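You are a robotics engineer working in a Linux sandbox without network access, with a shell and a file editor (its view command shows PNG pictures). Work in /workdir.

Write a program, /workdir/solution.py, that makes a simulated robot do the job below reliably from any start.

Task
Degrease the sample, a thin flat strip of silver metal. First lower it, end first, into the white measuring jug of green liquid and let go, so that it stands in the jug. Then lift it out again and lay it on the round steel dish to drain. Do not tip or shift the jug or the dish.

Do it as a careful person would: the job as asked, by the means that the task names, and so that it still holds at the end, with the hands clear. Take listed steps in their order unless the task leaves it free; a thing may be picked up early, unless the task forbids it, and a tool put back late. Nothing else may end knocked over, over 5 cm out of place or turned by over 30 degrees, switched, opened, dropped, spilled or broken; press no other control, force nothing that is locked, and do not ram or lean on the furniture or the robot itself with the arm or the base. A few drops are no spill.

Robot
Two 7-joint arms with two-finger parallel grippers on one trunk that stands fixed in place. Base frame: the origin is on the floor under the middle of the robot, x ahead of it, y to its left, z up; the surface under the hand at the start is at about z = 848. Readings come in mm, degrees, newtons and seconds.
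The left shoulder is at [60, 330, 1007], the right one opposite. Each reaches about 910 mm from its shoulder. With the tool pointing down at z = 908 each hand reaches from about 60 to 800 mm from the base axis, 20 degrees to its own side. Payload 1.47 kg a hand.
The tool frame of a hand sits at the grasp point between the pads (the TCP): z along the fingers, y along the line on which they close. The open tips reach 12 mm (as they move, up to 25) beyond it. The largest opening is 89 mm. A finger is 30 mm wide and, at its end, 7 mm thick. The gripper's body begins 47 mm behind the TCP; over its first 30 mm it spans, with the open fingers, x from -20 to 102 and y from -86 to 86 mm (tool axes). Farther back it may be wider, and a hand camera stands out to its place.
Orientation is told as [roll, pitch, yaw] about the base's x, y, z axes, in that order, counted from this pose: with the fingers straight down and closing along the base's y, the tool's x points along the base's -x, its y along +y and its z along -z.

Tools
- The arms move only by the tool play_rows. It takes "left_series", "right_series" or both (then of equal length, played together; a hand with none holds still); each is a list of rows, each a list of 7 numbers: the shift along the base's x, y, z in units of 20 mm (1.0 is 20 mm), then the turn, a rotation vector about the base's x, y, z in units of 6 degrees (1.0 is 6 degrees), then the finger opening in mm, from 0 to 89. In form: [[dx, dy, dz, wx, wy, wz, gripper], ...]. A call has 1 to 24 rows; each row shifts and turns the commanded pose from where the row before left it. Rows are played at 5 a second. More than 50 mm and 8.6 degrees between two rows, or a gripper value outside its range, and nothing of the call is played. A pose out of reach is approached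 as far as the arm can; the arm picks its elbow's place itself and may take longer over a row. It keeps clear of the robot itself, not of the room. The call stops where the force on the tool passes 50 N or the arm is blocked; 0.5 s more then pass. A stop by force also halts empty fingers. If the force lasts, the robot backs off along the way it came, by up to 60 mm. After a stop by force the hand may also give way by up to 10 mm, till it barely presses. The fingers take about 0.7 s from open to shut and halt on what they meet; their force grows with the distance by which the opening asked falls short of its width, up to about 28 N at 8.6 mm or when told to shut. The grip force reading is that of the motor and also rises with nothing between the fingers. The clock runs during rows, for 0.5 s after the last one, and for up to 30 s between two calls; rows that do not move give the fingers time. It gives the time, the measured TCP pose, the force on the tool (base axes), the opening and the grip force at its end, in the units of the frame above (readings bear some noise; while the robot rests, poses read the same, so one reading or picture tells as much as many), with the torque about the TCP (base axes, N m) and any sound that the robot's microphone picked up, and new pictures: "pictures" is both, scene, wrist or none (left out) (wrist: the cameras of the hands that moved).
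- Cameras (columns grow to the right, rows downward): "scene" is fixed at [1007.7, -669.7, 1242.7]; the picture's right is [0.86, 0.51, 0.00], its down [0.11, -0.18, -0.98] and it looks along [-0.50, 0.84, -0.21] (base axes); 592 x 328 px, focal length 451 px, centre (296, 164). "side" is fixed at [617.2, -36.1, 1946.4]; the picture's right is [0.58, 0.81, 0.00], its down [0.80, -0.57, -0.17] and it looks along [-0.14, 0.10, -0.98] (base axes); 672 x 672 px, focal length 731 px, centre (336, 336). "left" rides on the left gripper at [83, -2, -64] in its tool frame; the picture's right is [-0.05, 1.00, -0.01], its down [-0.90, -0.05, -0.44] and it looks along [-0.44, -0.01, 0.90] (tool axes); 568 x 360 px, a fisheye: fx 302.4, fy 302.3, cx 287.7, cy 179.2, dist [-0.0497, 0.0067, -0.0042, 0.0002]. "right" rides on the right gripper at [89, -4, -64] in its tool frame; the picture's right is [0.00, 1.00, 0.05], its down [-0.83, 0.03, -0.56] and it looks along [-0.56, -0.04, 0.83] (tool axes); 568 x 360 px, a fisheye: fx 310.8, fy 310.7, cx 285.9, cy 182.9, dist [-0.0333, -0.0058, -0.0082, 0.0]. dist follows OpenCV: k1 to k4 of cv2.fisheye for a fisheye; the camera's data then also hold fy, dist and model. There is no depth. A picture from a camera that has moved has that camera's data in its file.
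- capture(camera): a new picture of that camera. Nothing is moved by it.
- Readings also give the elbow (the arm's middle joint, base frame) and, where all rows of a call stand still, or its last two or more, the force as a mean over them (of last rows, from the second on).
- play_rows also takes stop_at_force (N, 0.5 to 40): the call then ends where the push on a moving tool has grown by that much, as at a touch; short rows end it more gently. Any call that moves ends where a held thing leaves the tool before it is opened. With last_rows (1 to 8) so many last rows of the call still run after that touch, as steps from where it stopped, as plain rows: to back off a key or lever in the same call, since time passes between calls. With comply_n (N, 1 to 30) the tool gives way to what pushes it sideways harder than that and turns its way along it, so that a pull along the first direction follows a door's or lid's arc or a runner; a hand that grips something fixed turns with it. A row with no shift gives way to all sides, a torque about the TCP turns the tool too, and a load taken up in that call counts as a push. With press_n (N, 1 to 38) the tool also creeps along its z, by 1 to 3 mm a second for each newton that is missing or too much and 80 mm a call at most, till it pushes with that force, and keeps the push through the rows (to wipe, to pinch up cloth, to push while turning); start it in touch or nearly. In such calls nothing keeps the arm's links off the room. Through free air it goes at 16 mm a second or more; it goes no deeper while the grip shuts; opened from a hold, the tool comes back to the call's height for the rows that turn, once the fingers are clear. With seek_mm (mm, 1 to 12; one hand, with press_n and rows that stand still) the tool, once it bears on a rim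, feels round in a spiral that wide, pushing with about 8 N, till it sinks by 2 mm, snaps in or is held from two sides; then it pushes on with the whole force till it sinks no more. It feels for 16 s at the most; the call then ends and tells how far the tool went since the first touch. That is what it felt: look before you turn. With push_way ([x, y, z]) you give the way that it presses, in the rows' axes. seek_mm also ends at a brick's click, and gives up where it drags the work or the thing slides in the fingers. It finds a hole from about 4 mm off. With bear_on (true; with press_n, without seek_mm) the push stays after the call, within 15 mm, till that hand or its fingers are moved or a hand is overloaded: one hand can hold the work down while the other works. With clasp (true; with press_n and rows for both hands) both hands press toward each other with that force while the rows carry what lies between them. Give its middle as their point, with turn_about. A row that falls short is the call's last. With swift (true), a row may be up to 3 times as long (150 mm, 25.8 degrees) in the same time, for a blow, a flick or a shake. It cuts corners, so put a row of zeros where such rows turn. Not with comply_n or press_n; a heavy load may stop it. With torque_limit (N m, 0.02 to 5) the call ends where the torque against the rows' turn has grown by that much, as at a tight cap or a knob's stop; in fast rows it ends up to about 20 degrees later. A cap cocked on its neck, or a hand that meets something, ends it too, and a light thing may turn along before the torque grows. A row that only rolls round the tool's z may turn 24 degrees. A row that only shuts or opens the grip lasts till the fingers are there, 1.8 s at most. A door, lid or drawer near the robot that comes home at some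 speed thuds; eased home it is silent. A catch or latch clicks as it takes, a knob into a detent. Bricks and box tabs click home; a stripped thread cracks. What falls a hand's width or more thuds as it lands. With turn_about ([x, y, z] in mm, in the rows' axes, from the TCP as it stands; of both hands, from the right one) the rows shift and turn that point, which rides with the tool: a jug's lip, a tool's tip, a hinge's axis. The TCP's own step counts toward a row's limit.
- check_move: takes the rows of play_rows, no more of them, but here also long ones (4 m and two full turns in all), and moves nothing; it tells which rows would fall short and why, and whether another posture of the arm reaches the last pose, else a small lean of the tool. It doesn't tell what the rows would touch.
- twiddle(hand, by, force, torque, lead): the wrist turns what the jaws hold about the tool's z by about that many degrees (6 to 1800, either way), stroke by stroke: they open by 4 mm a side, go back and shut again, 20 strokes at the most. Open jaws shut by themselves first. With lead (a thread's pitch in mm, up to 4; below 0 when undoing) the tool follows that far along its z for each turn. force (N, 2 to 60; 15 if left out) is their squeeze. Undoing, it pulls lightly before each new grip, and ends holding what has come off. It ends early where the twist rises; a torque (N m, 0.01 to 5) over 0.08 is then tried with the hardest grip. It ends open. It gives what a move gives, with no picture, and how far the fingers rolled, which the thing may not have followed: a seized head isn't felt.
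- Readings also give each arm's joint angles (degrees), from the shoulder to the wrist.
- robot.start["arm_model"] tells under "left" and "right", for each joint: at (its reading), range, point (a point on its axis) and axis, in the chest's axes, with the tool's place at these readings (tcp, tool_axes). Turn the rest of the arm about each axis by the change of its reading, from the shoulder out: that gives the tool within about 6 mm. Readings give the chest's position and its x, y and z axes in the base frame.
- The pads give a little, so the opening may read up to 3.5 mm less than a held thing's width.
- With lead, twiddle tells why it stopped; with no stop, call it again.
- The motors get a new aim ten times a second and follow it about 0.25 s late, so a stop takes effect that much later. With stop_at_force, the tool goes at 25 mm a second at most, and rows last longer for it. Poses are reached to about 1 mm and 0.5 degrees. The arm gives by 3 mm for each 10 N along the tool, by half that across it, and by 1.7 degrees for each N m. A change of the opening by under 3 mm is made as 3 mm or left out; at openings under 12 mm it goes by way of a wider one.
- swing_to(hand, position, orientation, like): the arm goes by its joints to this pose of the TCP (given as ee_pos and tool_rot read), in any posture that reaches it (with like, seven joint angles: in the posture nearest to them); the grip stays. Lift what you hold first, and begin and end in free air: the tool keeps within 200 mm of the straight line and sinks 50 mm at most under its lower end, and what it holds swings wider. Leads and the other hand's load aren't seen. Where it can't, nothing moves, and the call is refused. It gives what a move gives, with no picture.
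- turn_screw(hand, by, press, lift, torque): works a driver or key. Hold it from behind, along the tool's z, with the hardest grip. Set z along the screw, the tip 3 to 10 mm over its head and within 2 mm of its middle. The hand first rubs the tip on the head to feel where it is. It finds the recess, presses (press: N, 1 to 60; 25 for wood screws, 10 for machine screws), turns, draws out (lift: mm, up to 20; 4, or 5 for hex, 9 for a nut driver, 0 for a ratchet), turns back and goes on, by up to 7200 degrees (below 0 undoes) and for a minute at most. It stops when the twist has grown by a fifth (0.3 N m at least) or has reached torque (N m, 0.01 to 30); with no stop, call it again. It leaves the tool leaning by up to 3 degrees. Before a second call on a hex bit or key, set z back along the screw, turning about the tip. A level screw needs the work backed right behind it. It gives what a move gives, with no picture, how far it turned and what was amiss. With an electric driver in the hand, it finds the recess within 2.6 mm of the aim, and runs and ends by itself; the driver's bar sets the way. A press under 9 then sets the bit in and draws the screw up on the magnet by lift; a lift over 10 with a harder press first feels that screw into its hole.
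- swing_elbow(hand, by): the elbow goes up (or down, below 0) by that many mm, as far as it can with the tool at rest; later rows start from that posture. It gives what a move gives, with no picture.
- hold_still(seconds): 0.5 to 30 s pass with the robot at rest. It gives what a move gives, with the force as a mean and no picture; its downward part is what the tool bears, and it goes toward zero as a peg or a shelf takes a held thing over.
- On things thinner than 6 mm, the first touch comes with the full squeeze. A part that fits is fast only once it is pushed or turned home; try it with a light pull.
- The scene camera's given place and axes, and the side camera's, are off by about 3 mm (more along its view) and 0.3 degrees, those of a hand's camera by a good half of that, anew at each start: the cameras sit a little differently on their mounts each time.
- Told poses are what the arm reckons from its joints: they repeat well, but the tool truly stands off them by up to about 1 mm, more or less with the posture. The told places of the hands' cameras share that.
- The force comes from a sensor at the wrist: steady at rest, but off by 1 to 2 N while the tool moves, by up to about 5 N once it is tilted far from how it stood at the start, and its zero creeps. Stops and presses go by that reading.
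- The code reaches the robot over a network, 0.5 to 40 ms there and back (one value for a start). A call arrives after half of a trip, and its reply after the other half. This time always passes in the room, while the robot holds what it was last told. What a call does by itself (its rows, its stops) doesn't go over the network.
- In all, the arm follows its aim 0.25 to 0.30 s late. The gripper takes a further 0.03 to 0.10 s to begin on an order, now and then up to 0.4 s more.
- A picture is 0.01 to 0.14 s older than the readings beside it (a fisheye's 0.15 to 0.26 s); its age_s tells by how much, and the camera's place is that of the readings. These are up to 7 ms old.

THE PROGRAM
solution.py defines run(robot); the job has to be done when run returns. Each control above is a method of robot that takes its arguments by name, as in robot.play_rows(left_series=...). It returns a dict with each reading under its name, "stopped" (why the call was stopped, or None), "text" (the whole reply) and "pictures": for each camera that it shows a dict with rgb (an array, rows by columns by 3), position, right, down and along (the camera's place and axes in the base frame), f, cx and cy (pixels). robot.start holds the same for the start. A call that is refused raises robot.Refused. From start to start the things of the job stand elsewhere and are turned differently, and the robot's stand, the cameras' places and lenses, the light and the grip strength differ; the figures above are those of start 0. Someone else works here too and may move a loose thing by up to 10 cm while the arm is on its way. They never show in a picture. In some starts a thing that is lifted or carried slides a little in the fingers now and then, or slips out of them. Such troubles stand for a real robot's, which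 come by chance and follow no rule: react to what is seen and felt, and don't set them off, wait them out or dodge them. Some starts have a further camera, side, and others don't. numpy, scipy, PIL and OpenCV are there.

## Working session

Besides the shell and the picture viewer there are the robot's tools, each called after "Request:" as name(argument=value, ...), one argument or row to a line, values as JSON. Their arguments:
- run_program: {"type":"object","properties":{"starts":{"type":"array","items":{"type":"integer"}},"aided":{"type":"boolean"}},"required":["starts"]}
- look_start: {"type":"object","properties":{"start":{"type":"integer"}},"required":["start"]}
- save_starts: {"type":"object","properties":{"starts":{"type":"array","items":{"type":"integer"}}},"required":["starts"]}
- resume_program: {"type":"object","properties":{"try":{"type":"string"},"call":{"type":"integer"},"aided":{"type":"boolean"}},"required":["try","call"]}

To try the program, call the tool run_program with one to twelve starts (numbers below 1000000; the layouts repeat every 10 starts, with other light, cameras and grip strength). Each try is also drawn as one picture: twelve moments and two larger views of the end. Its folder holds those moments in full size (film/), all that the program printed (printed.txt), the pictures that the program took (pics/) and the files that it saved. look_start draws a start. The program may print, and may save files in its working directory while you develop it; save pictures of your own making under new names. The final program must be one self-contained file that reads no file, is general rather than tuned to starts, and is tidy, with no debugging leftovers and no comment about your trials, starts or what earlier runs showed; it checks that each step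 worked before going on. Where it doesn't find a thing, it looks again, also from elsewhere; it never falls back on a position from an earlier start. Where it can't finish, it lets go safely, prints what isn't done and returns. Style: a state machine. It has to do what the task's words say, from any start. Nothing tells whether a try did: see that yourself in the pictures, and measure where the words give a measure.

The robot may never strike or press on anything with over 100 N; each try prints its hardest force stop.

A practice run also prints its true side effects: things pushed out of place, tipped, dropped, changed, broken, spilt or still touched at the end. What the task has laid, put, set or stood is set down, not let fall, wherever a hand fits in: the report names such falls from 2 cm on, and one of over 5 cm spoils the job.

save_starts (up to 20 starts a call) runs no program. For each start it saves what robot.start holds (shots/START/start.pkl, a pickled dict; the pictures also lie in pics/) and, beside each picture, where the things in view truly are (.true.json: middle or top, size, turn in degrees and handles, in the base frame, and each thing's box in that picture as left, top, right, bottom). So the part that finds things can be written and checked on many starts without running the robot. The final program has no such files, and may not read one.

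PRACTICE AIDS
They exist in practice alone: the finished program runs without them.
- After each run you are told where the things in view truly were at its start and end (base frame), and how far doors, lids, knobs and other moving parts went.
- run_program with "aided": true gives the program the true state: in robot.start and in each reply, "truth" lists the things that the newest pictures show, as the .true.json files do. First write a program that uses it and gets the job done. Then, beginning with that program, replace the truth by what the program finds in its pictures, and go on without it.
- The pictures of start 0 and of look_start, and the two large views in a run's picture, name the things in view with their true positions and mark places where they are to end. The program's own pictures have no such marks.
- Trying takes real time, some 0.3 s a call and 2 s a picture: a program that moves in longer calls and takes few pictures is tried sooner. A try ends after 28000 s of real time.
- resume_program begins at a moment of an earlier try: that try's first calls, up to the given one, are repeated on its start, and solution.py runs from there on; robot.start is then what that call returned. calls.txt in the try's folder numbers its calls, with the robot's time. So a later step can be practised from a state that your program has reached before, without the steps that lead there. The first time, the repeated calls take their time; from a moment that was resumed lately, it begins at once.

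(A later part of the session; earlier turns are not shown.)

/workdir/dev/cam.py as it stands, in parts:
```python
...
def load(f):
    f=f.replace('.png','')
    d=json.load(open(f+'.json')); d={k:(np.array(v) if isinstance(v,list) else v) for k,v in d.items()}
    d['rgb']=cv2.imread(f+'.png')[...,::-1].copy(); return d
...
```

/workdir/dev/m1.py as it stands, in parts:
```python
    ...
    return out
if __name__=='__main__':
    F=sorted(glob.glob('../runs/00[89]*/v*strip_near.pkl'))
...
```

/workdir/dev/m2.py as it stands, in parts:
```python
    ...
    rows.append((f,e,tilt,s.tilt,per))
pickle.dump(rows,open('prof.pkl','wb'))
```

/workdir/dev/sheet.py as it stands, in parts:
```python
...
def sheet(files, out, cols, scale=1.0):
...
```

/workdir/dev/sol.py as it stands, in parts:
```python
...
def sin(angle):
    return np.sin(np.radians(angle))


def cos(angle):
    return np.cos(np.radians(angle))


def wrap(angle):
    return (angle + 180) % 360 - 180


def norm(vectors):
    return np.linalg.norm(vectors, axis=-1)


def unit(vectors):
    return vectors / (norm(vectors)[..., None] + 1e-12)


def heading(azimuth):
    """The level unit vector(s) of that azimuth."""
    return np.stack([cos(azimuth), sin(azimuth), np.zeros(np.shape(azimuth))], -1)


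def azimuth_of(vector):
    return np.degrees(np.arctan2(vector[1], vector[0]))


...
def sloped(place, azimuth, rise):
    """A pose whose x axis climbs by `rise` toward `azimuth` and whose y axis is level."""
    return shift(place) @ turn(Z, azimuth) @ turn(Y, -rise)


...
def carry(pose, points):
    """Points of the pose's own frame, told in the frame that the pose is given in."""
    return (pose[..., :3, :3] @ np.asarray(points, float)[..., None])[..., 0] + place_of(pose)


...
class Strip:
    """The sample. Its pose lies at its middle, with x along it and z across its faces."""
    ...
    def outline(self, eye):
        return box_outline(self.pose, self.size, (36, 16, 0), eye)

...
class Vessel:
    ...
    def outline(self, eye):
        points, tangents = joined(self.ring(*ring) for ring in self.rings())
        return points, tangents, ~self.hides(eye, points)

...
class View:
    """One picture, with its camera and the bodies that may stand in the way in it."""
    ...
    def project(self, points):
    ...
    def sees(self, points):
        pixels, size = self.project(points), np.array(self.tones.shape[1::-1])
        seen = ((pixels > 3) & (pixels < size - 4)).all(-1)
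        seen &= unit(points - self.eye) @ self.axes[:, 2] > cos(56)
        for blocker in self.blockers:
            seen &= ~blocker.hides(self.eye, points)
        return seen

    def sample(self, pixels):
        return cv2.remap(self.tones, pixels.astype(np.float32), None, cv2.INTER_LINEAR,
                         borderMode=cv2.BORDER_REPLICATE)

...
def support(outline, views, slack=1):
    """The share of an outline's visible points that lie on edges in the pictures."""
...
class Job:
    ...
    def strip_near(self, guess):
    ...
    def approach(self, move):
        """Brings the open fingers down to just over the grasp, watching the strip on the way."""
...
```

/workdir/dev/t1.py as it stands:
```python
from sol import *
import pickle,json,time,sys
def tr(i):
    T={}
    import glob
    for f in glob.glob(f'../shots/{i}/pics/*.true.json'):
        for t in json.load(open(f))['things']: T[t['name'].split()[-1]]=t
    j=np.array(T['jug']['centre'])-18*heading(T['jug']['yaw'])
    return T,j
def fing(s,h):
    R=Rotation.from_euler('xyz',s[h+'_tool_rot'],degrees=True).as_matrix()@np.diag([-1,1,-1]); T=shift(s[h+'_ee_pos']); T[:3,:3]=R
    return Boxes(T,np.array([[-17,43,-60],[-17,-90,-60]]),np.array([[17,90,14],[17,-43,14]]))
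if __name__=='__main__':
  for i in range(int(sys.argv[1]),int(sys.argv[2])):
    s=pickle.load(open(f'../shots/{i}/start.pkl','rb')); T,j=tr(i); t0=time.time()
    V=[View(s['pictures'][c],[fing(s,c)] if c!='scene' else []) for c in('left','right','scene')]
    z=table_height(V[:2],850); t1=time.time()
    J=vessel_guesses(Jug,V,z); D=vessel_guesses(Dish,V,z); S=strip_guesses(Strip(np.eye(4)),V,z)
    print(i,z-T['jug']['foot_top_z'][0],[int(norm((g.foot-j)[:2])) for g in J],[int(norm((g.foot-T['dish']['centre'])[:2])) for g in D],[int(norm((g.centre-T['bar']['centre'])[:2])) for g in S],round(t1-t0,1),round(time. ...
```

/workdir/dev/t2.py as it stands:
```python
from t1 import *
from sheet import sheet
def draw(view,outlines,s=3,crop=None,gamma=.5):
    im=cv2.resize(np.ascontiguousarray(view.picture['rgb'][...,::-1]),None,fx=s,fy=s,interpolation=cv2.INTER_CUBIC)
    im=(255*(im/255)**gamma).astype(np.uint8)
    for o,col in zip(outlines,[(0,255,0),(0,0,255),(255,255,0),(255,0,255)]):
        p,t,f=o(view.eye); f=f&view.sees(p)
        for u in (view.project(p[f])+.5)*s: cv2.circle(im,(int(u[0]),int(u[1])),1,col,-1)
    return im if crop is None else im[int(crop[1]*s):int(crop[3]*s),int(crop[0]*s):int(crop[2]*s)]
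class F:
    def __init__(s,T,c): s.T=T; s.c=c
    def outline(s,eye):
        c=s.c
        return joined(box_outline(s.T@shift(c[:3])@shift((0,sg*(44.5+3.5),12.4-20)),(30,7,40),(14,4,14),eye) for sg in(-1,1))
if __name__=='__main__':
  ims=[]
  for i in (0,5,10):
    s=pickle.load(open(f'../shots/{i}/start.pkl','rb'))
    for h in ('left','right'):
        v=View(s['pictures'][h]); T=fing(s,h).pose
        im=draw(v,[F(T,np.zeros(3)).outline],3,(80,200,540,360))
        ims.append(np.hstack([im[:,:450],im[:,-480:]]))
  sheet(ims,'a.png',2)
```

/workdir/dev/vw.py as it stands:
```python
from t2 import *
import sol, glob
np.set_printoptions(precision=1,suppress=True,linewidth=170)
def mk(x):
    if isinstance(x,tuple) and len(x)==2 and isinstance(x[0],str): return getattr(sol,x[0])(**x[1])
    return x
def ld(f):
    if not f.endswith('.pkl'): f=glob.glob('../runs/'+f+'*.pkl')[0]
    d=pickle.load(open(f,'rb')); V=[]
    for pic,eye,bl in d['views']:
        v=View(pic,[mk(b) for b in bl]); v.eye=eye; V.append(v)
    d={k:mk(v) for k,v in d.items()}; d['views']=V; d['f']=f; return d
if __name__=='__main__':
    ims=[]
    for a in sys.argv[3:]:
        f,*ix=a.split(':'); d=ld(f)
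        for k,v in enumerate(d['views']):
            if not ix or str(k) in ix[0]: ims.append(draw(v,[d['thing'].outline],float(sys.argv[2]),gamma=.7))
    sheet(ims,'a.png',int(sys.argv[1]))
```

```bash
cd /workdir/dev && cat > m3.py <<'EOF'
from sol import *
import pickle
from scipy.ndimage import uniform_filter1d, median_filter
rows=pickle.load(open('prof.pkl','rb'))
def rep(name,fn,top=0):
    S=np.array([fn(r[4]) if r[4] else 0 for r in rows]); e=np.array([r[1] for r in rows]); t=np.array([r[3] for r in rows])
    q=lambda x:np.round(np.percentile(x,[0,5,25,50]),2)
    print(name,'lying',q(S[(e<4)&(t<5)]),'dish',q(S[(e<4)&(t>5)&(t<30)]),'stand',q(S[(e<4)&(t>45)]),'neg',np.round(np.percentile(S[e>25],[100,99,95,50]),2))
    for i in np.argsort(-S*(e>25))[:top]: print('   neg',i,rows[i][0][8:24],round(S[i],2),round(e[i]))
    for i in np.argsort(S+9*(e>4))[:top]: print('   pos',i,rows[i][0][8:24],round(S[i],2),round(t[i]))
def band(per,a=2,b=4,full=.2,win=5,dead=0.):
    H=[]
    for t,e in per:
        d=t[:,12+a:13+b].mean(1)-t[:,12-b:13-a].mean(1)
        d=uniform_filter1d(d,win,axis=0)
        H+=list(np.clip((norm(d)-dead)/full,0,1))
    return sum(H)/max(len(H),60)
def both(per,a=2,b=4,full=.2,win=5,dead=0.):
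    H=[]
    for t,e in per:
        d=t[:,12+a:13+b].mean(1)-t[:,12-b:13-a].mean(1)
        d=uniform_filter1d(d,win,axis=0)
        step=norm(t[:,2:]-t[:,:-2]); ar=gaussian_filter1d(step,3.5,axis=1)
        ed=np.clip(((step-ar)/(ar+.06))[:,10:13].max(1)/.5,0,1)
        H+=list(np.clip((norm(d)-dead)/full,0,1)*ed)
    return sum(H)/max(len(H),60)
if __name__=='__main__':
  for a,b,full,dead in [(2,4,.2,0),(2,4,.1,.1),(2,4,.1,.15),(1,3,.1,.1),(3,6,.1,.1)]:
    rep(('band',a,b,full,dead),lambda p:band(p,a,b,full,5,dead))
    rep(('both',a,b,full,dead),lambda p:both(p,a,b,full,5,dead))
  rep('x',lambda p:both(p,2,4,.1,5,.1),8)
EOF
OMP_NUM_THREADS=1 python m3.py
```

```text
('band', 2, 4, 0.2, 0) lying [0.96 0.96 0.98 0.99] dish [0.86 0.88 0.95 0.96] stand [0.89 0.9  0.92 0.95] neg [0.92 0.83 0.78 0.62]
('both', 2, 4, 0.2, 0) lying [0.8  0.82 0.93 0.97] dish [0.84 0.86 0.92 0.93] stand [0.63 0.65 0.7  0.76] neg [0.82 0.69 0.6  0.41]
('band', 2, 4, 0.1, 0.1) lying [0.92 0.92 0.97 0.98] dish [0.76 0.79 0.92 0.94] stand [0.82 0.83 0.87 0.92] neg [0.84 0.75 0.68 0.47]
('both', 2, 4, 0.1, 0.1) lying [0.8  0.8  0.92 0.96] dish [0.75 0.78 0.9  0.91] stand [0.59 0.61 0.67 0.73] neg [0.79 0.64 0.53 0.36]
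('band', 2, 4, 0.1, 0.15) lying [0.78 0.79 0.93 0.96] dish [0.67 0.71 0.88 0.89] stand [0.7  0.74 0.8  0.85] neg [0.73 0.68 0.59 0.39]
('both', 2, 4, 0.1, 0.15) lying [0.69 0.75 0.88 0.95] dish [0.66 0.7  0.86 0.87] stand [0.53 0.57 0.63 0.69] neg [0.65 0.56 0.47 0.32]
('band', 1, 3, 0.1, 0.1) lying [0.78 0.86 0.93 0.97] dish [0.74 0.77 0.88 0.9 ] stand [0.76 0.79 0.83 0.87] neg [0.74 0.7  0.64 0.41]
('both', 1, 3, 0.1, 0.1) lying [0.76 0.76 0.86 0.96] dish [0.74 0.76 0.86 0.89] stand [0.6  0.64 0.66 0.71] neg [0.71 0.62 0.5  0.35]
('band', 3, 6, 0.1, 0.1) lying [0.95 0.95 0.97 0.98] dish [0.77 0.8  0.92 0.94] stand [0.8  0.83 0.89 0.9 ] neg [0.88 0.8  0.76 0.55]
('both', 3, 6, 0.1, 0.1) lying [0.8  0.81 0.93 0.96] dish [0.75 0.78 0.9  0.91] stand [0.59 0.59 0.63 0.72] neg [0.77 0.63 0.55 0.38]
x lying [0.8  0.8  0.92 0.96] dish [0.75 0.78 0.9  0.91] stand [0.59 0.61 0.67 0.73] neg [0.79 0.64 0.53 0.36]
   neg 120 009_start133/v52 0.79 114
   neg 123 009_start133/v52 0.79 114
   neg 107 009_start133/v17 0.71 210
   neg 130 009_start133/v59 0.67 252
   neg 228 009_start134/v24 0.64 139
   neg 231 009_start134/v24 0.64 138
   neg 126 009_start133/v55 0.62 295
   neg 254 009_start134/v66 0.61 135
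   pos 12 009_start130/v20 0.59 80
   pos 32 009_start130/v40 0.6 80
   pos 52 009_start130/v60 0.61 81
   pos 40 009_start130/v48 0.62 78
   pos 36 009_start130/v44 0.62 81
   pos 8 009_start130/v16 0.64 78
   pos 20 009_start130/v28 0.64 79
   pos 48 009_start130/v56 0.65 79
```

```bash
cd /workdir/dev && cat > m4.py <<'EOF'
from vw import *
ims=[]
for f,k in(('009_start133/v52',1),('009_start130/v20',0)):
    d=ld(f); v=d['views'][k]; rgb=v.picture['rgb']; print(rgb[60:66,200:204].mean((0,1)),rgb[60:66,200:204].std((0,1)))
    ims.append(np.ascontiguousarray(rgb[...,::-1]))
    t=v.tones-np.median(v.tones,(0,1))
    ims+= [cv2.cvtColor(np.clip(128+128*t[...,c],0,255).astype(np.uint8),cv2.COLOR_GRAY2BGR) for c in (0,2)]
sheet(ims,'a.png',3)
EOF
OMP_NUM_THREADS=1 python m4.py
```

```text
[126.8  99.6  57.6] [2.6 2.4 2.5]
[124.3  83.7  58.4] [2.1 1.4 1.8]
```

View /workdir/dev/a.png

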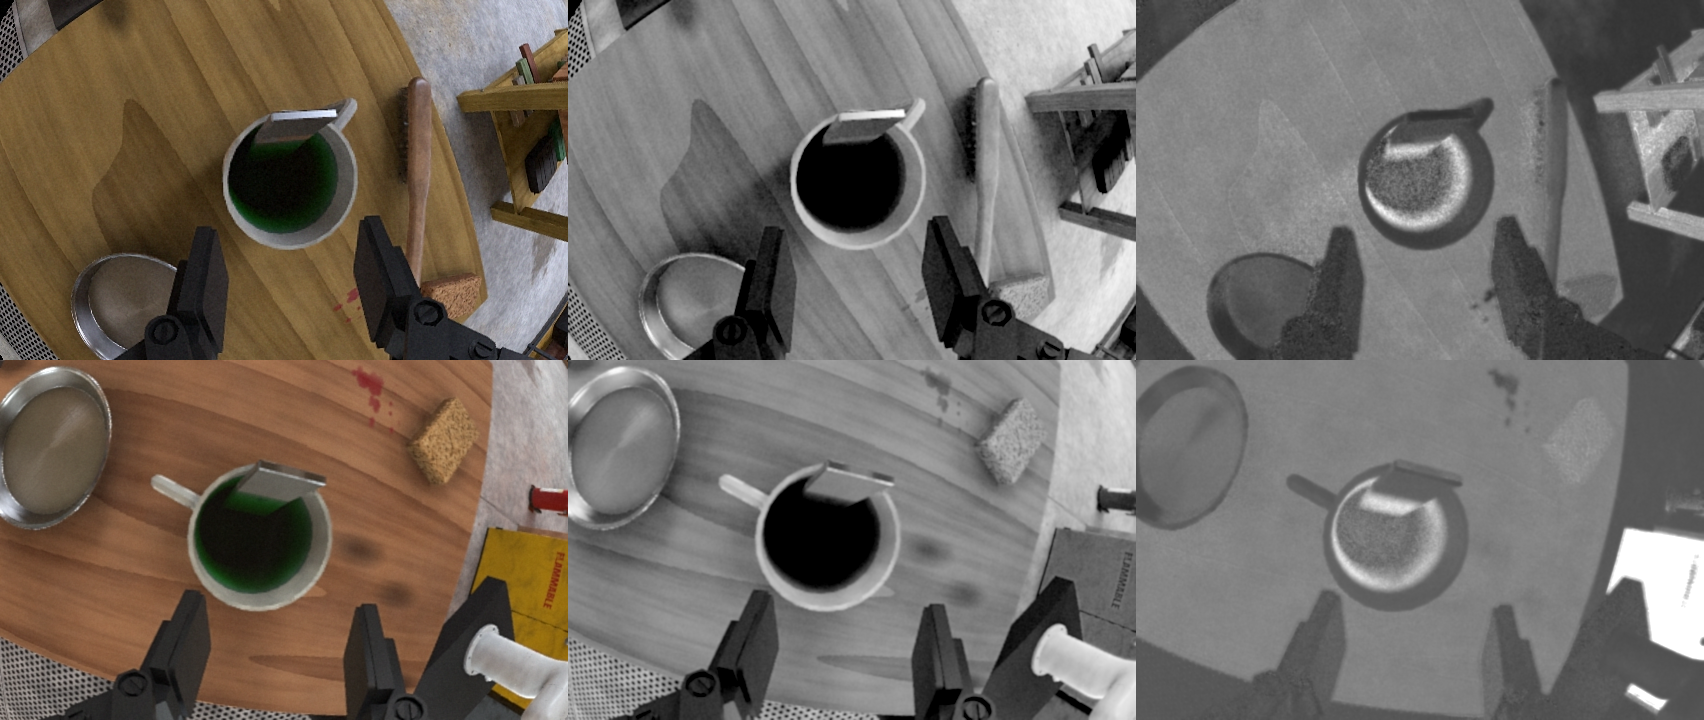

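```bash
cd /workdir/dev && cat > m5.py <<'EOF'
from vw import *
R=pickle.load(open('cands.pkl','rb')); cache={}
out=[]
for f,s,e,tilt in R:
    if f not in cache: cache={f:ld(f)}
    d=cache[f]; s=Strip(**s); C=[];Rg=[]
    for v in d['views']:
        side=np.sign((v.eye-s.centre)@s.pose[:3,2])
        g=np.array(list(product(np.linspace(-.46,.46,24),np.linspace(-.35,.35,5),[side/2])))*s.size
        p=carry(s.pose,g); p=p[v.sees(p)]
        if len(p)<3: continue
        px=v.project(p); t=v.sample(px[:,None]+np.array([(0,0),(1.5,0),(-1.5,0),(0,1.5),(0,-1.5)]))
        C.append(norm(t.mean(1)[:,1:])); Rg.append(t[...,0].std(1))
    if C: C=np.concatenate(C); Rg=np.concatenate(Rg)
    else: C=Rg=np.ones(1)
    out.append((e,s.tilt,np.median(C),np.percentile(C,75),np.median(Rg),np.percentile(Rg,75),support(s.outline,d['views'])))
O=np.array(out); np.save('face.npy',O); e,t=O[:,0],O[:,1]
np.set_printoptions(precision=3)
for n,m in dict(lying=(e<4)&(t<5),dish=(e<4)&(t>5)&(t<30),stand=(e<4)&(t>45),neg=(e>25)&(O[:,6]>.55)).items():
    print(n,m.sum()); print(np.percentile(O[m,2:6],[0,5,25,50,75,95,100],axis=0).T)
EOF
OMP_NUM_THREADS=1 python m5.py
```

```text
lying 36
[[0.095 0.133 0.182 0.224 0.254 0.324 0.342]
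 [0.105 0.158 0.201 0.231 0.275 0.339 0.353]
 [0.004 0.004 0.004 0.007 0.011 0.013 0.013]
 [0.005 0.005 0.006 0.01  0.014 0.017 0.017]]
dish 5
[[0.089 0.104 0.164 0.215 0.255 0.269 0.273]
 [0.117 0.137 0.218 0.241 0.306 0.318 0.322]
 [0.006 0.006 0.007 0.009 0.009 0.01  0.01 ]
 [0.008 0.009 0.01  0.012 0.013 0.013 0.013]]
stand 42
[[0.044 0.127 0.131 0.198 0.235 0.321 0.592]
 [0.148 0.149 0.192 0.229 0.31  0.672 0.859]
 [0.007 0.01  0.015 0.019 0.045 0.136 0.248]
 [0.021 0.03  0.062 0.104 0.12  0.26  0.465]]
neg 168
[[0.039 0.059 0.111 0.165 0.421 0.641 0.719]
 [0.056 0.096 0.139 0.2   0.512 0.77  2.06 ]
 [0.007 0.009 0.016 0.021 0.097 0.219 0.267]
 [0.011 0.015 0.025 0.047 0.204 0.303 0.367]]
```

```bash
cd /workdir/dev && cat > m6.py <<'EOF'
from m3 import *
O=np.load('face.npy'); e,t=O[:,0],O[:,1]
B=np.array([both(r[4],2,4,.1,5,.1) if r[4] else 0 for r in rows]); B2=np.array([both(r[4],1,3,.1,5,.1) if r[4] else 0 for r in rows])
np.set_printoptions(precision=3,suppress=True,linewidth=150)
ok=(O[:,2]<.45)&(O[:,4]<.03)
for i in np.argsort(-O[:,6]*(e>25)*ok)[:14]: print(i,rows[i][0][8:24],O[i],B[i].round(2),B2[i].round(2))
print()
for i in np.argsort(B+9*((e>4)|(t>40)))[:8]: print(i,rows[i][0][8:24],O[i],B[i].round(2),B2[i].round(2))
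EOF
OMP_NUM_THREADS=1 python m6.py; python - <<'EOF'
import pickle,numpy as np,sys
sys.path.insert(0,'/workdir/dev')
import os; os.chdir('/workdir/dev')
from t1 import *
# chroma of table and strip in the start pictures
for i in range(20):
    s=pickle.load(open(f'../shots/{i}/start.pkl','rb')); T,j=tr(i); o=[]
    for c in ('left','right'):
        v=View(s['pictures'][c]); st=Strip(sloped(T['bar']['centre'],T['bar']['yaw'],0))
        p=carry(st.pose,np.array(list(product(range(-50,51,10),(-8,8),[3])))); q=carry(st.pose,np.array(list(product(range(-50,51,10),(-40,40),[3]))))
        if v.sees(p).all() and v.sees(q).all():
            a=np.median(v.sample(v.project(p)[None])[0],0); b=np.median(v.sample(v.project(q)[None])[0],0); o.append(f"{norm(a[1:]):.2f}/{norm(b[1:]):.2f}/{a[0]-b[0]:+.2f}")
    print(i,*o,end=' | ')
EOF
```

```text
130 009_start133/v59 [251.979   0.      0.066   0.124   0.026   0.043   0.759] 0.67 0.66
426 009_start136/v83 [115.265   0.      0.42    0.428   0.009   0.015   0.713] 0.54 0.48
362 009_start136/v15 [110.917   0.      0.42    0.428   0.009   0.017   0.703] 0.5 0.43
132 009_start133/v62 [295.699   0.      0.118   2.06    0.023   0.033   0.696] 0.48 0.58
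133 009_start133/v62 [295.16    0.      0.119   2.055   0.021   0.032   0.682] 0.47 0.55
414 009_start136/v56 [117.069   0.      0.421   0.43    0.009   0.015   0.682] 0.52 0.48
126 009_start133/v55 [294.592   0.      0.14    0.172   0.024   0.033   0.68 ] 0.62 0.62
128 009_start133/v59 [246.992   0.      0.096   0.139   0.024   0.038   0.68 ] 0.59 0.58
343 009_start136/v11 [114.106   0.      0.421   0.429   0.009   0.015   0.677] 0.48 0.43
422 009_start136/v74 [116.314   0.      0.422   0.428   0.008   0.015   0.67 ] 0.52 0.46
355 009_start136/v14 [113.376   0.      0.422   0.43    0.009   0.014   0.667] 0.46 0.39
160 009_start133/v81 [508.767   0.      0.423   0.771   0.027   0.202   0.665] 0.48 0.47
326 009_start136/v03 [45.205  0.     0.261  0.396  0.007  0.011  0.659] 0.6 0.56
407 009_start136/v25 [179.005   0.      0.353   0.36    0.009   0.012   0.659] 0.58 0.53

456 009_start138/v42 [ 0.517 13.521  0.255  0.322  0.01   0.013  0.965] 0.75 0.74
172 009_start134/v07 [2.27  0.    0.182 0.201 0.011 0.014 0.807] 0.8 0.78
173 009_start134/v07 [2.267 0.    0.182 0.201 0.011 0.014 0.809] 0.8 0.79
448 009_start138/v16 [1.449 0.    0.319 0.334 0.012 0.015 0.859] 0.8 0.76
449 009_start138/v16 [1.608 0.    0.318 0.332 0.012 0.016 0.854] 0.8 0.77
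325 009_start136/v03 [1.38  0.    0.246 0.267 0.005 0.007 0.904] 0.87 0.83
445 009_start138/v03 [2.616 0.    0.242 0.263 0.01  0.013 0.966] 0.89 0.76
56 009_start130/v77 [ 0.644 12.403  0.215  0.241  0.009  0.013  0.969] 0.9 0.89
0 0.25/0.74/+0.34 0.32/0.57/-0.23 | 1 0.14/0.54/-0.10 0.23/0.48/-0.38 | 2 0.17/0.57/+0.10 0.26/0.69/-0.03 | 3 0.18/0.59/+0.23 0.08/0.43/-0.15 | 4 0.20/0.61/+0.39 0.09/0.52/+0.73 | 5 0.06/0.39/+0.58 0.17/0.56/+0.03 | 6 0.12/0.59/+0.08 0.10/0.60/-0.20 | 7 0.13/0.40/+0.27 0.16/0.47/+0.03 | 8 0.10/0.85/+0.08 0.04/0.14/-0.27 | 9 0.16/0.82/+0.32 0.14/0.78/+0.32 | 10 0.12/0.58/+0.41 0.16/0.46/-0.33 | 11 0.20/0.60/-0.14 0.32/0.63/-0.39 | 12 0.06/0.39/+0.28 0.16/0.43/+0.05 | 13 0.13/0.71/+0.68 0.16/0.74/-0.21 | 14 0.06/0.78/+0.44 0.05/0.77/+0.86 | 15 0.10/0.50/+0.65 0.07/0.60/+0.63 | 16 0.09/0.43/+0.02 0.22/0.51/-0.29 | 17 0.12/0.58/+0.01 0.09/0.49/-0.05 | 18 0.10/0.41/-0.19 0.18/0.40/-0.64 | 19 0.14/0.46/+0.12 0.20/0.56/+0.22 | 
```

```bash
cd /workdir/dev && cat > m7.py <<'EOF'
from m3 import *
def both(per,w,a=2,b=4,full=.1,dead=.1,win=1):
    H=[]
    for t,e in per:
        d=(t[:,12+a:13+b].mean(1)-t[:,12-b:13-a].mean(1))*(w,1,1)
        d=uniform_filter1d(d,win,axis=0)
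        step=norm(t[:,2:]-t[:,:-2]); ar=gaussian_filter1d(step,3.5,axis=1)
        ed=np.clip(((step-ar)/(ar+.06))[:,10:13].max(1)/.5,0,1)
        H+=list(np.clip((norm(d)-dead)/full,0,1)*ed)
    return sum(H)/max(len(H),60)
for w,dead in [(.5,.1),(.35,.08),(.25,.07),(.25,.05),(.15,.05)]:
    rep((w,dead),lambda p:both(p,w,dead=dead))
rep('x',lambda p:both(p,.25,dead=.06),6)
EOF
OMP_NUM_THREADS=1 python m7.py
```

```text
(0.5, 0.1) lying [0.74 0.79 0.94 0.98] dish [0.66 0.69 0.83 0.88] stand [0.5  0.54 0.62 0.67] neg [0.62 0.54 0.47 0.29]
(0.35, 0.08) lying [0.75 0.79 0.93 0.98] dish [0.65 0.68 0.8  0.87] stand [0.49 0.51 0.61 0.66] neg [0.62 0.52 0.46 0.27]
(0.25, 0.07) lying [0.74 0.79 0.93 0.98] dish [0.63 0.65 0.76 0.85] stand [0.47 0.48 0.59 0.64] neg [0.61 0.51 0.46 0.25]
(0.25, 0.05) lying [0.8  0.81 0.94 0.98] dish [0.68 0.71 0.82 0.89] stand [0.51 0.52 0.63 0.67] neg [0.62 0.54 0.47 0.28]
(0.15, 0.05) lying [0.76 0.8  0.93 0.98] dish [0.64 0.66 0.74 0.82] stand [0.45 0.47 0.59 0.63] neg [0.61 0.52 0.46 0.21]
x lying [0.77 0.8  0.93 0.98] dish [0.65 0.68 0.79 0.87] stand [0.49 0.5  0.6  0.66] neg [0.61 0.52 0.47 0.27]
   neg 126 009_start133/v55 0.61 295
   neg 130 009_start133/v59 0.61 252
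   neg 326 009_start136/v03 0.6 45
   neg 128 009_start133/v59 0.58 247
   neg 107 009_start133/v17 0.51 210
   neg 471 009_start139/v45 0.5 178
   pos 12 009_start130/v20 0.49 80
   pos 36 009_start130/v44 0.49 81
   pos 32 009_start130/v40 0.5 80
   pos 52 009_start130/v60 0.51 81
   pos 468 009_start139/v45 0.56 78
   pos 76 009_start131/v30 0.57 81
```

```bash
cd /workdir/dev && cat > m8.py <<'EOF'
from vw import *
def true_top(d,s):
    T=d['truth']['bar']; az=azimuth_of(s.pose[:3,0]); y=T['yaw'] if abs(wrap(T['yaw']-az))<90 else T['yaw']+180; lean=abs(90-T['tilt'])
    return T['c']+70*(sin(lean)*heading(y)+cos(lean)*Z),y,lean
def err(d,s):
    top,y,lean=true_top(d,s); e=carry(s.pose,70*X)-top
    return np.array([e@heading(y),e@heading(y+90),e[2],wrap(azimuth_of(s.pose[:3,1])-90-y),90-s.tilt-lean])
def standing_sets():
    for f in sorted(glob.glob('../runs/0*/v*strip_near.pkl')):
        if f[8:11]<'008': continue
        d=ld(f); T=d['truth']['bar']
        if 55<T['tilt']<125 and norm(d['truth']['jug']['c'][:2]-d['jug'].foot[:2])<2.5 and all(v.sees(d['jug'].centre) and norm(v.project(d['jug'].centre)-(284,180))<90 for v in d['views']) and d['views']: yield d
if __name__=='__main__':
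  ims=[]
  for d in standing_sets():
    s=d['thing']
    if s.tilt>45:
        e=err(d,s); print(d['f'][8:24],e,round(support(s.outline,d['views']),2),[round(np.degrees(np.arccos(-unit(d['jug'].centre-v.eye)[2]))) for v in d['views']])
        if abs(e[0])>2.5 and len(ims)<12:
            for v in d['views']:
                c=v.project(carry(s.pose,55*X)); ims.append(draw(v,[s.outline],3,(c[0]-50,max(c[1]-40,0),c[0]+50,c[1]+40),.7))
  sheet(ims,'a.png',6)
EOF
OMP_NUM_THREADS=1 python m8.py
```

```text
009_start130/v12 [-0.2 -0.2  0.9 -1.  -2.4] 0.83 [10, 23]
009_start130/v16 [ 2.3 -1.  -0.3  0.7  1.8] 0.69 [16, 20]
009_start130/v20 [ 0.3 -0.3  0.1 -0.1 -0.2] 0.68 [16, 19]
009_start130/v24 [ 2.  -0.6  0.4  1.2  1.1] 0.71 [16, 19]
009_start130/v28 [ 1.5 -0.5 -0.2  2.7  0.6] 0.74 [16, 19]
009_start130/v32 [ 2.3 -0.9 -0.3  0.8  1.7] 0.71 [16, 20]
009_start130/v36 [ 1.8 -0.9  0.3  1.4  1.2] 0.75 [16, 19]
009_start130/v40 [ 0.5 -0.4  0.   0.8 -0.4] 0.7 [15, 19]
009_start130/v44 [ 0.4 -0.1  0.5  0.5 -1.1] 0.68 [16, 20]
009_start130/v48 [ 2.1 -1.  -0.2  0.6  1.8] 0.68 [16, 20]
009_start130/v52 [ 2.  -1.1  0.2  1.1  1. ] 0.72 [16, 19]
009_start130/v56 [ 2.  -0.7  0.2  1.3  1.1] 0.71 [20, 15]
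009_start130/v60 [ 0.6 -0.5 -0.3  0.6 -0.7] 0.72 [19, 16]
009_start131/v30 [ 0.8  0.1 -1.1 -1.1  0.9] 0.73 [17, 18]
009_start132/v12 [-0.9 -1.4 -0.3  1.6 -0.9] 0.76 [17, 18]
009_start133/v17 [-0.   0.4 -1.3 -0.9  0.9] 0.76 [16, 18]
009_start133/v34 [ 0.4  1.8 -0.8 -0.2  0.3] 0.81 [20, 14]
009_start133/v39 [ 0.9  0.6 -0.7 -0.9  0.9] 0.81 [20, 14]
009_start134/v36 [-1.   1.6  3.  -1.3 -2.6] 0.82 [15, 17]
009_start136/v10 [ 2.  -0.5 -0.1 -0.6  1.1] 0.79 [10, 22]
009_start136/v11 [ 1.5 -0.4  0.2  0.2  0.6] 0.76 [10, 22]
009_start136/v11 [ 0.8  0.1 -1.3 -0.7  0.4] 0.76 [10, 22]
009_start136/v25 [-1.1  0.1 -0.8  1.3 -1.2] 0.76 [16, 16]
009_start136/v47 [ 0.4  0.3 -0.6 -0.5 -2.3] 0.87 [24, 9]
009_start136/v56 [ 1.4 -0.3 -0.2 -1.1  0. ] 0.86 [11, 22]
009_start136/v65 [ 1.4 -0.2 -1.  -0.6 -1.6] 0.87 [10, 21]
009_start136/v74 [ 1.1  0.5 -0.3 -1.3  0.2] 0.9 [10, 22]
009_start136/v83 [ 0.7  0.2 -0.7 -0.6  0.3] 0.83 [11, 22]
009_start136/v92 [ 2.4 -0.7 -0.3 -0.4  1.1] 0.79 [11, 22]
009_start137/v12 [ 0.5  0.1 -2.3  0.2  1.7] 0.83 [15, 17]
009_start138/v25 [ 2.  -0.3 -2.3  1.6  2.6] 0.84 [19, 23]
009_start139/v12 [-0.5  1.6 -2.2 -1.8  0.9] 0.79 [17, 18]
009_start139/v54 [ 1.   0.9 -3.9 -1.3  3. ] 0.76 [13, 21]Traceback (most recent call last):
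  File "/workdir/dev/m8.py", line 22, in <module>
    sheet(ims,'a.png',6)
    ~~~~~^^^^^^^^^^^^^^^
  File "/workdir/dev/sheet.py", line 5, in sheet
    h=max(i.shape[0] for i in ims); w=max(i.shape[1] for i in ims)
ValueError: max() iterable argument is empty
```

View /workdir/dev/a.png

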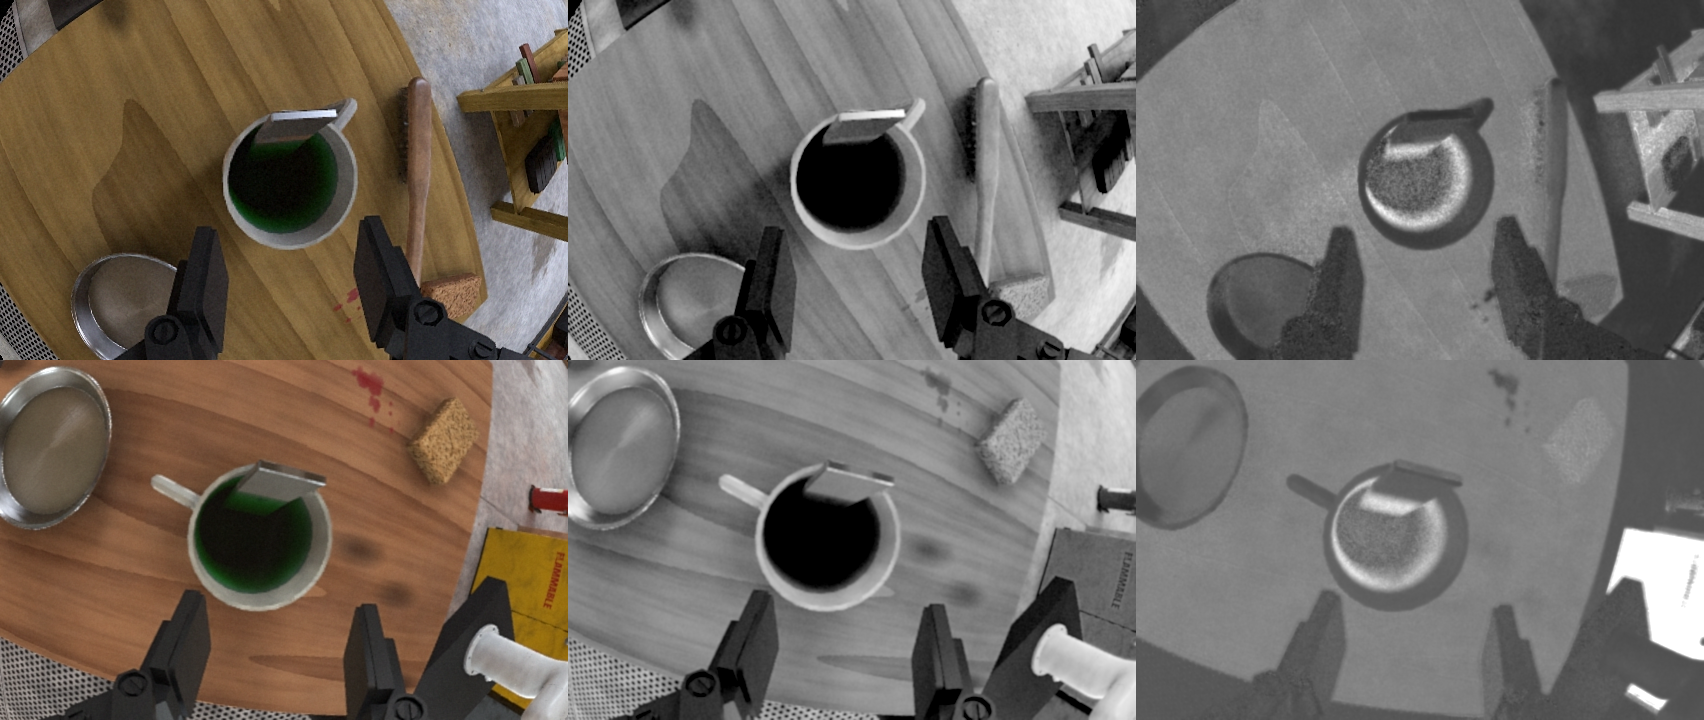

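```bash
cd /workdir/dev && cat > m9.py <<'EOF'
from vw import *
ims=[]; last=None
for f in sorted(glob.glob('../runs/00[89]*/v*approach.pkl')):
    d=ld(f); s=d['strip']; T=d['truth']['bar']; V=d['views']; e=norm(s.centre-T['c'])
    if e>110: continue
    g=d['thing']; p,t,fa=s.outline(V[0].eye); n=(fa&V[0].sees(p)).sum()
    line=f"{f[17:24]} t{s.tilt:.0f} e{e:.0f} n{n} {support(s.outline,V,3):.2f} {support(g.outline,V):.2f} d{norm(g.centre-s.centre):.0f}"
    bad=support(g.outline,V)<.5 or norm(g.centre-s.centre)>5
    print(line+('*' if bad!=(e>10) else ' '),end=' | ')
    if bad!=(e>10) and f[:21]!=last: last=f[:21]; ims.append(draw(V[0],[s.outline,g.outline],1,gamma=.7))
sheet(ims[:6],'a.png',3)
EOF
OMP_NUM_THREADS=1 python m9.py
```

```text
130/v04 t0 e1 n120 0.89 0.87 d0  | 130/v05 t0 e1 n115 0.90 0.87 d0  | 130/v13 t82 e3 n32 0.53 0.34 d1* | 130/v17 t78 e0 n32 0.43 0.39 d1* | 130/v21 t80 e1 n32 0.52 0.46 d0* | 130/v25 t79 e1 n32 0.52 0.40 d1* | 130/v29 t79 e1 n32 0.50 0.40 d0* | 130/v33 t78 e1 n32 0.44 0.41 d2* | 130/v37 t79 e1 n32 0.51 0.37 d1* | 130/v41 t80 e1 n32 0.51 0.43 d0* | 130/v45 t81 e2 n32 0.53 0.38 d1* | 130/v49 t78 e0 n32 0.50 0.43 d2* | 130/v53 t79 e1 n32 0.50 0.42 d1* | 130/v57 t79 e1 n32 0.48 0.38 d2* | 130/v61 t81 e2 n32 0.53 0.51 d1  | 130/v62 t81 e2 n68 0.99 0.93 d2  | 131/v04 t0 e2 n95 0.85 0.82 d1  | 131/v05 t0 e2 n73 0.84 0.78 d1  | 131/v12 t0 e1 n94 1.00 0.83 d2  | 131/v13 t0 e1 n73 0.96 0.77 d2  | 131/v17 t0 e1 n95 0.97 0.85 d1  | 131/v18 t0 e1 n73 0.98 0.77 d1  | 131/v22 t0 e1 n93 0.96 0.84 d1  | 131/v23 t0 e1 n73 0.98 0.79 d1  | 131/v31 t81 e1 n70 1.00 0.81 d1  | 131/v32 t81 e1 n70 0.99 0.99 d1  | 132/v04 t0 e1 n120 0.90 0.88 d2  | 132/v05 t0 e1 n120 0.89 0.82 d4  | 132/v13 t78 e1 n69 0.84 0.79 d2  | 132/v14 t78 e1 n69 0.79 0.83 d2  |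 133/v04 t0 e2 n120 0.90 0.87 d2  | 133/v05 t0 e2 n94 0.88 0.84 d2  | 133/v09 t0 e0 n120 0.89 0.87 d1  | 133/v10 t0 e0 n94 0.87 0.84 d1  | 133/v18 t79 e2 n69 0.99 0.95 d0  | 133/v19 t79 e2 n69 0.95 0.88 d0  | 133/v35 t80 e2 n48 0.79 0.76 d1  | 133/v36 t80 e2 n48 0.80 0.78 d1  | 133/v40 t81 e43 n50 0.50 0.40 d2  | 133/v44 t60 e1 n66 0.98 0.99 d1  | 133/v45 t60 e1 n66 0.98 0.98 d1  | 134/v04 t0 e71 n110 0.36 0.20 d2  | 134/v08 t0 e2 n120 0.96 0.83 d1  | 134/v09 t0 e2 n82 0.93 0.53 d2  | 134/v28 t83 e2 n54 0.78 0.59 d2  | 134/v29 t83 e2 n38 0.52 0.51 d1  | 134/v37 t74 e3 n54 0.79 0.63 d1  | 134/v38 t74 e3 n53 0.70 0.60 d3  | 134/v46 t72 e2 n54 0.83 0.78 d1  | 134/v47 t72 e2 n54 0.77 0.67 d2  | 134/v58 t75 e2 n52 0.61 0.74 d3  | 134/v59 t75 e2 n51 0.52 0.61 d3  | 134/v67 t74 e3 n54 0.73 0.64 d2  | 134/v68 t74 e3 n54 0.64 0.53 d4  | 135/v04 t0 e85 n120 0.46 0.37 d2  | 135/v08 t0 e2 n120 1.00 0.87 d2  | 135/v09 t0 e2 n120 0.94 0.87 d3  | 136/v04 t0 e3 n120 0.86 0.82 d2  | 136/v05 t0 e3 n120 0.85 0.76 d2  | 136/v09 t0 e2 n120 0.92 0.86 d1  | 136/v10 t75 e1 n70 1.00 0.89 d1  | 136/v10 t75 e1 n70 1.00 0.79 d0  | 136/v10 t0 e2 n120 0.91 0.86 d1  | 136/v11 t75 e1 n70 1.00 0.87 d1  | 136/v11 t75 e1 n70 1.00 0.82 d0  | 136/v12 t77 e1 n70 0.90 0.90 d2  | 136/v12 t77 e1 n70 0.97 0.93 d1  | 136/v12 t81 e2 n66 0.99 0.94 d3  | 136/v12 t81 e2 n66 0.99 0.94 d3  | 136/v13 t78 e1 n70 1.00 0.80 d1  | 136/v13 t78 e1 n70 1.00 0.83 d0  | 136/v14 t78 e1 n70 0.92 0.87 d2  | 136/v14 t78 e1 n70 0.97 0.81 d1  | 136/v15 t77 e3 n52 0.85 0.73 d5  | 136/v15 t77 e3 n52 0.86 0.86 d3  | 136/v26 t80 e1 n70 0.75 0.76 d2  | 136/v27 t80 e1 n70 0.89 0.75 d2  | 136/v48 t80 e4 n69 0.99 0.80 d1  | 136/v49 t80 e4 n69 1.00 1.00 d1  | 136/v57 t77 e1 n70 1.00 0.96 d1  | 136/v58 t77 e1 n70 1.00 0.78 d0  | 136/v66 t81 e4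 n68 0.95 0.86 d1  | 136/v67 t81 e4 n68 0.98 0.99 d1  | 136/v75 t78 e1 n70 1.00 0.92 d1  | 136/v76 t78 e1 n70 1.00 0.94 d0  | 136/v84 t77 e1 n70 1.00 0.96 d1  | 136/v85 t77 e1 n70 1.00 0.96 d1  | 136/v93 t75 e1 n70 0.96 0.90 d2  | 136/v94 t75 e1 n70 0.99 0.80 d1  | 137/v04 t0 e1 n101 0.89 0.88 d1  | 137/v05 t0 e1 n80 0.84 0.84 d1  | 137/v13 t76 e2 n68 0.77 0.90 d3  | 137/v14 t76 e2 n68 0.58 0.97 d3  | 138/v04 t0 e0 n108 0.88 0.78 d1  | 138/v05 t0 e0 n84 0.86 0.69 d2  | 138/v17 t0 e1 n102 0.94 0.83 d1  | 138/v18 t0 e1 n82 0.90 0.77 d2  | 138/v26 t75 e2 n69 0.99 0.98 d1  | 138/v27 t75 e2 n69 1.00 0.95 d0  | 139/v04 t0 e3 n120 0.95 0.86 d1  | 139/v05 t0 e3 n107 0.97 0.84 d1  | 139/v13 t76 e3 n69 0.83 0.92 d2  | 139/v14 t76 e3 n69 0.87 0.85 d1  | 139/v46 t78 e2 n48 0.53 0.66 d3  | 139/v47 t78 e2 n53 0.54 0.66 d2  | 139/v55 t74 e4 n68 0.98 0.98 d2  | 139/v56 t74 e4 n68 0.89 0.90 d2  | 
```

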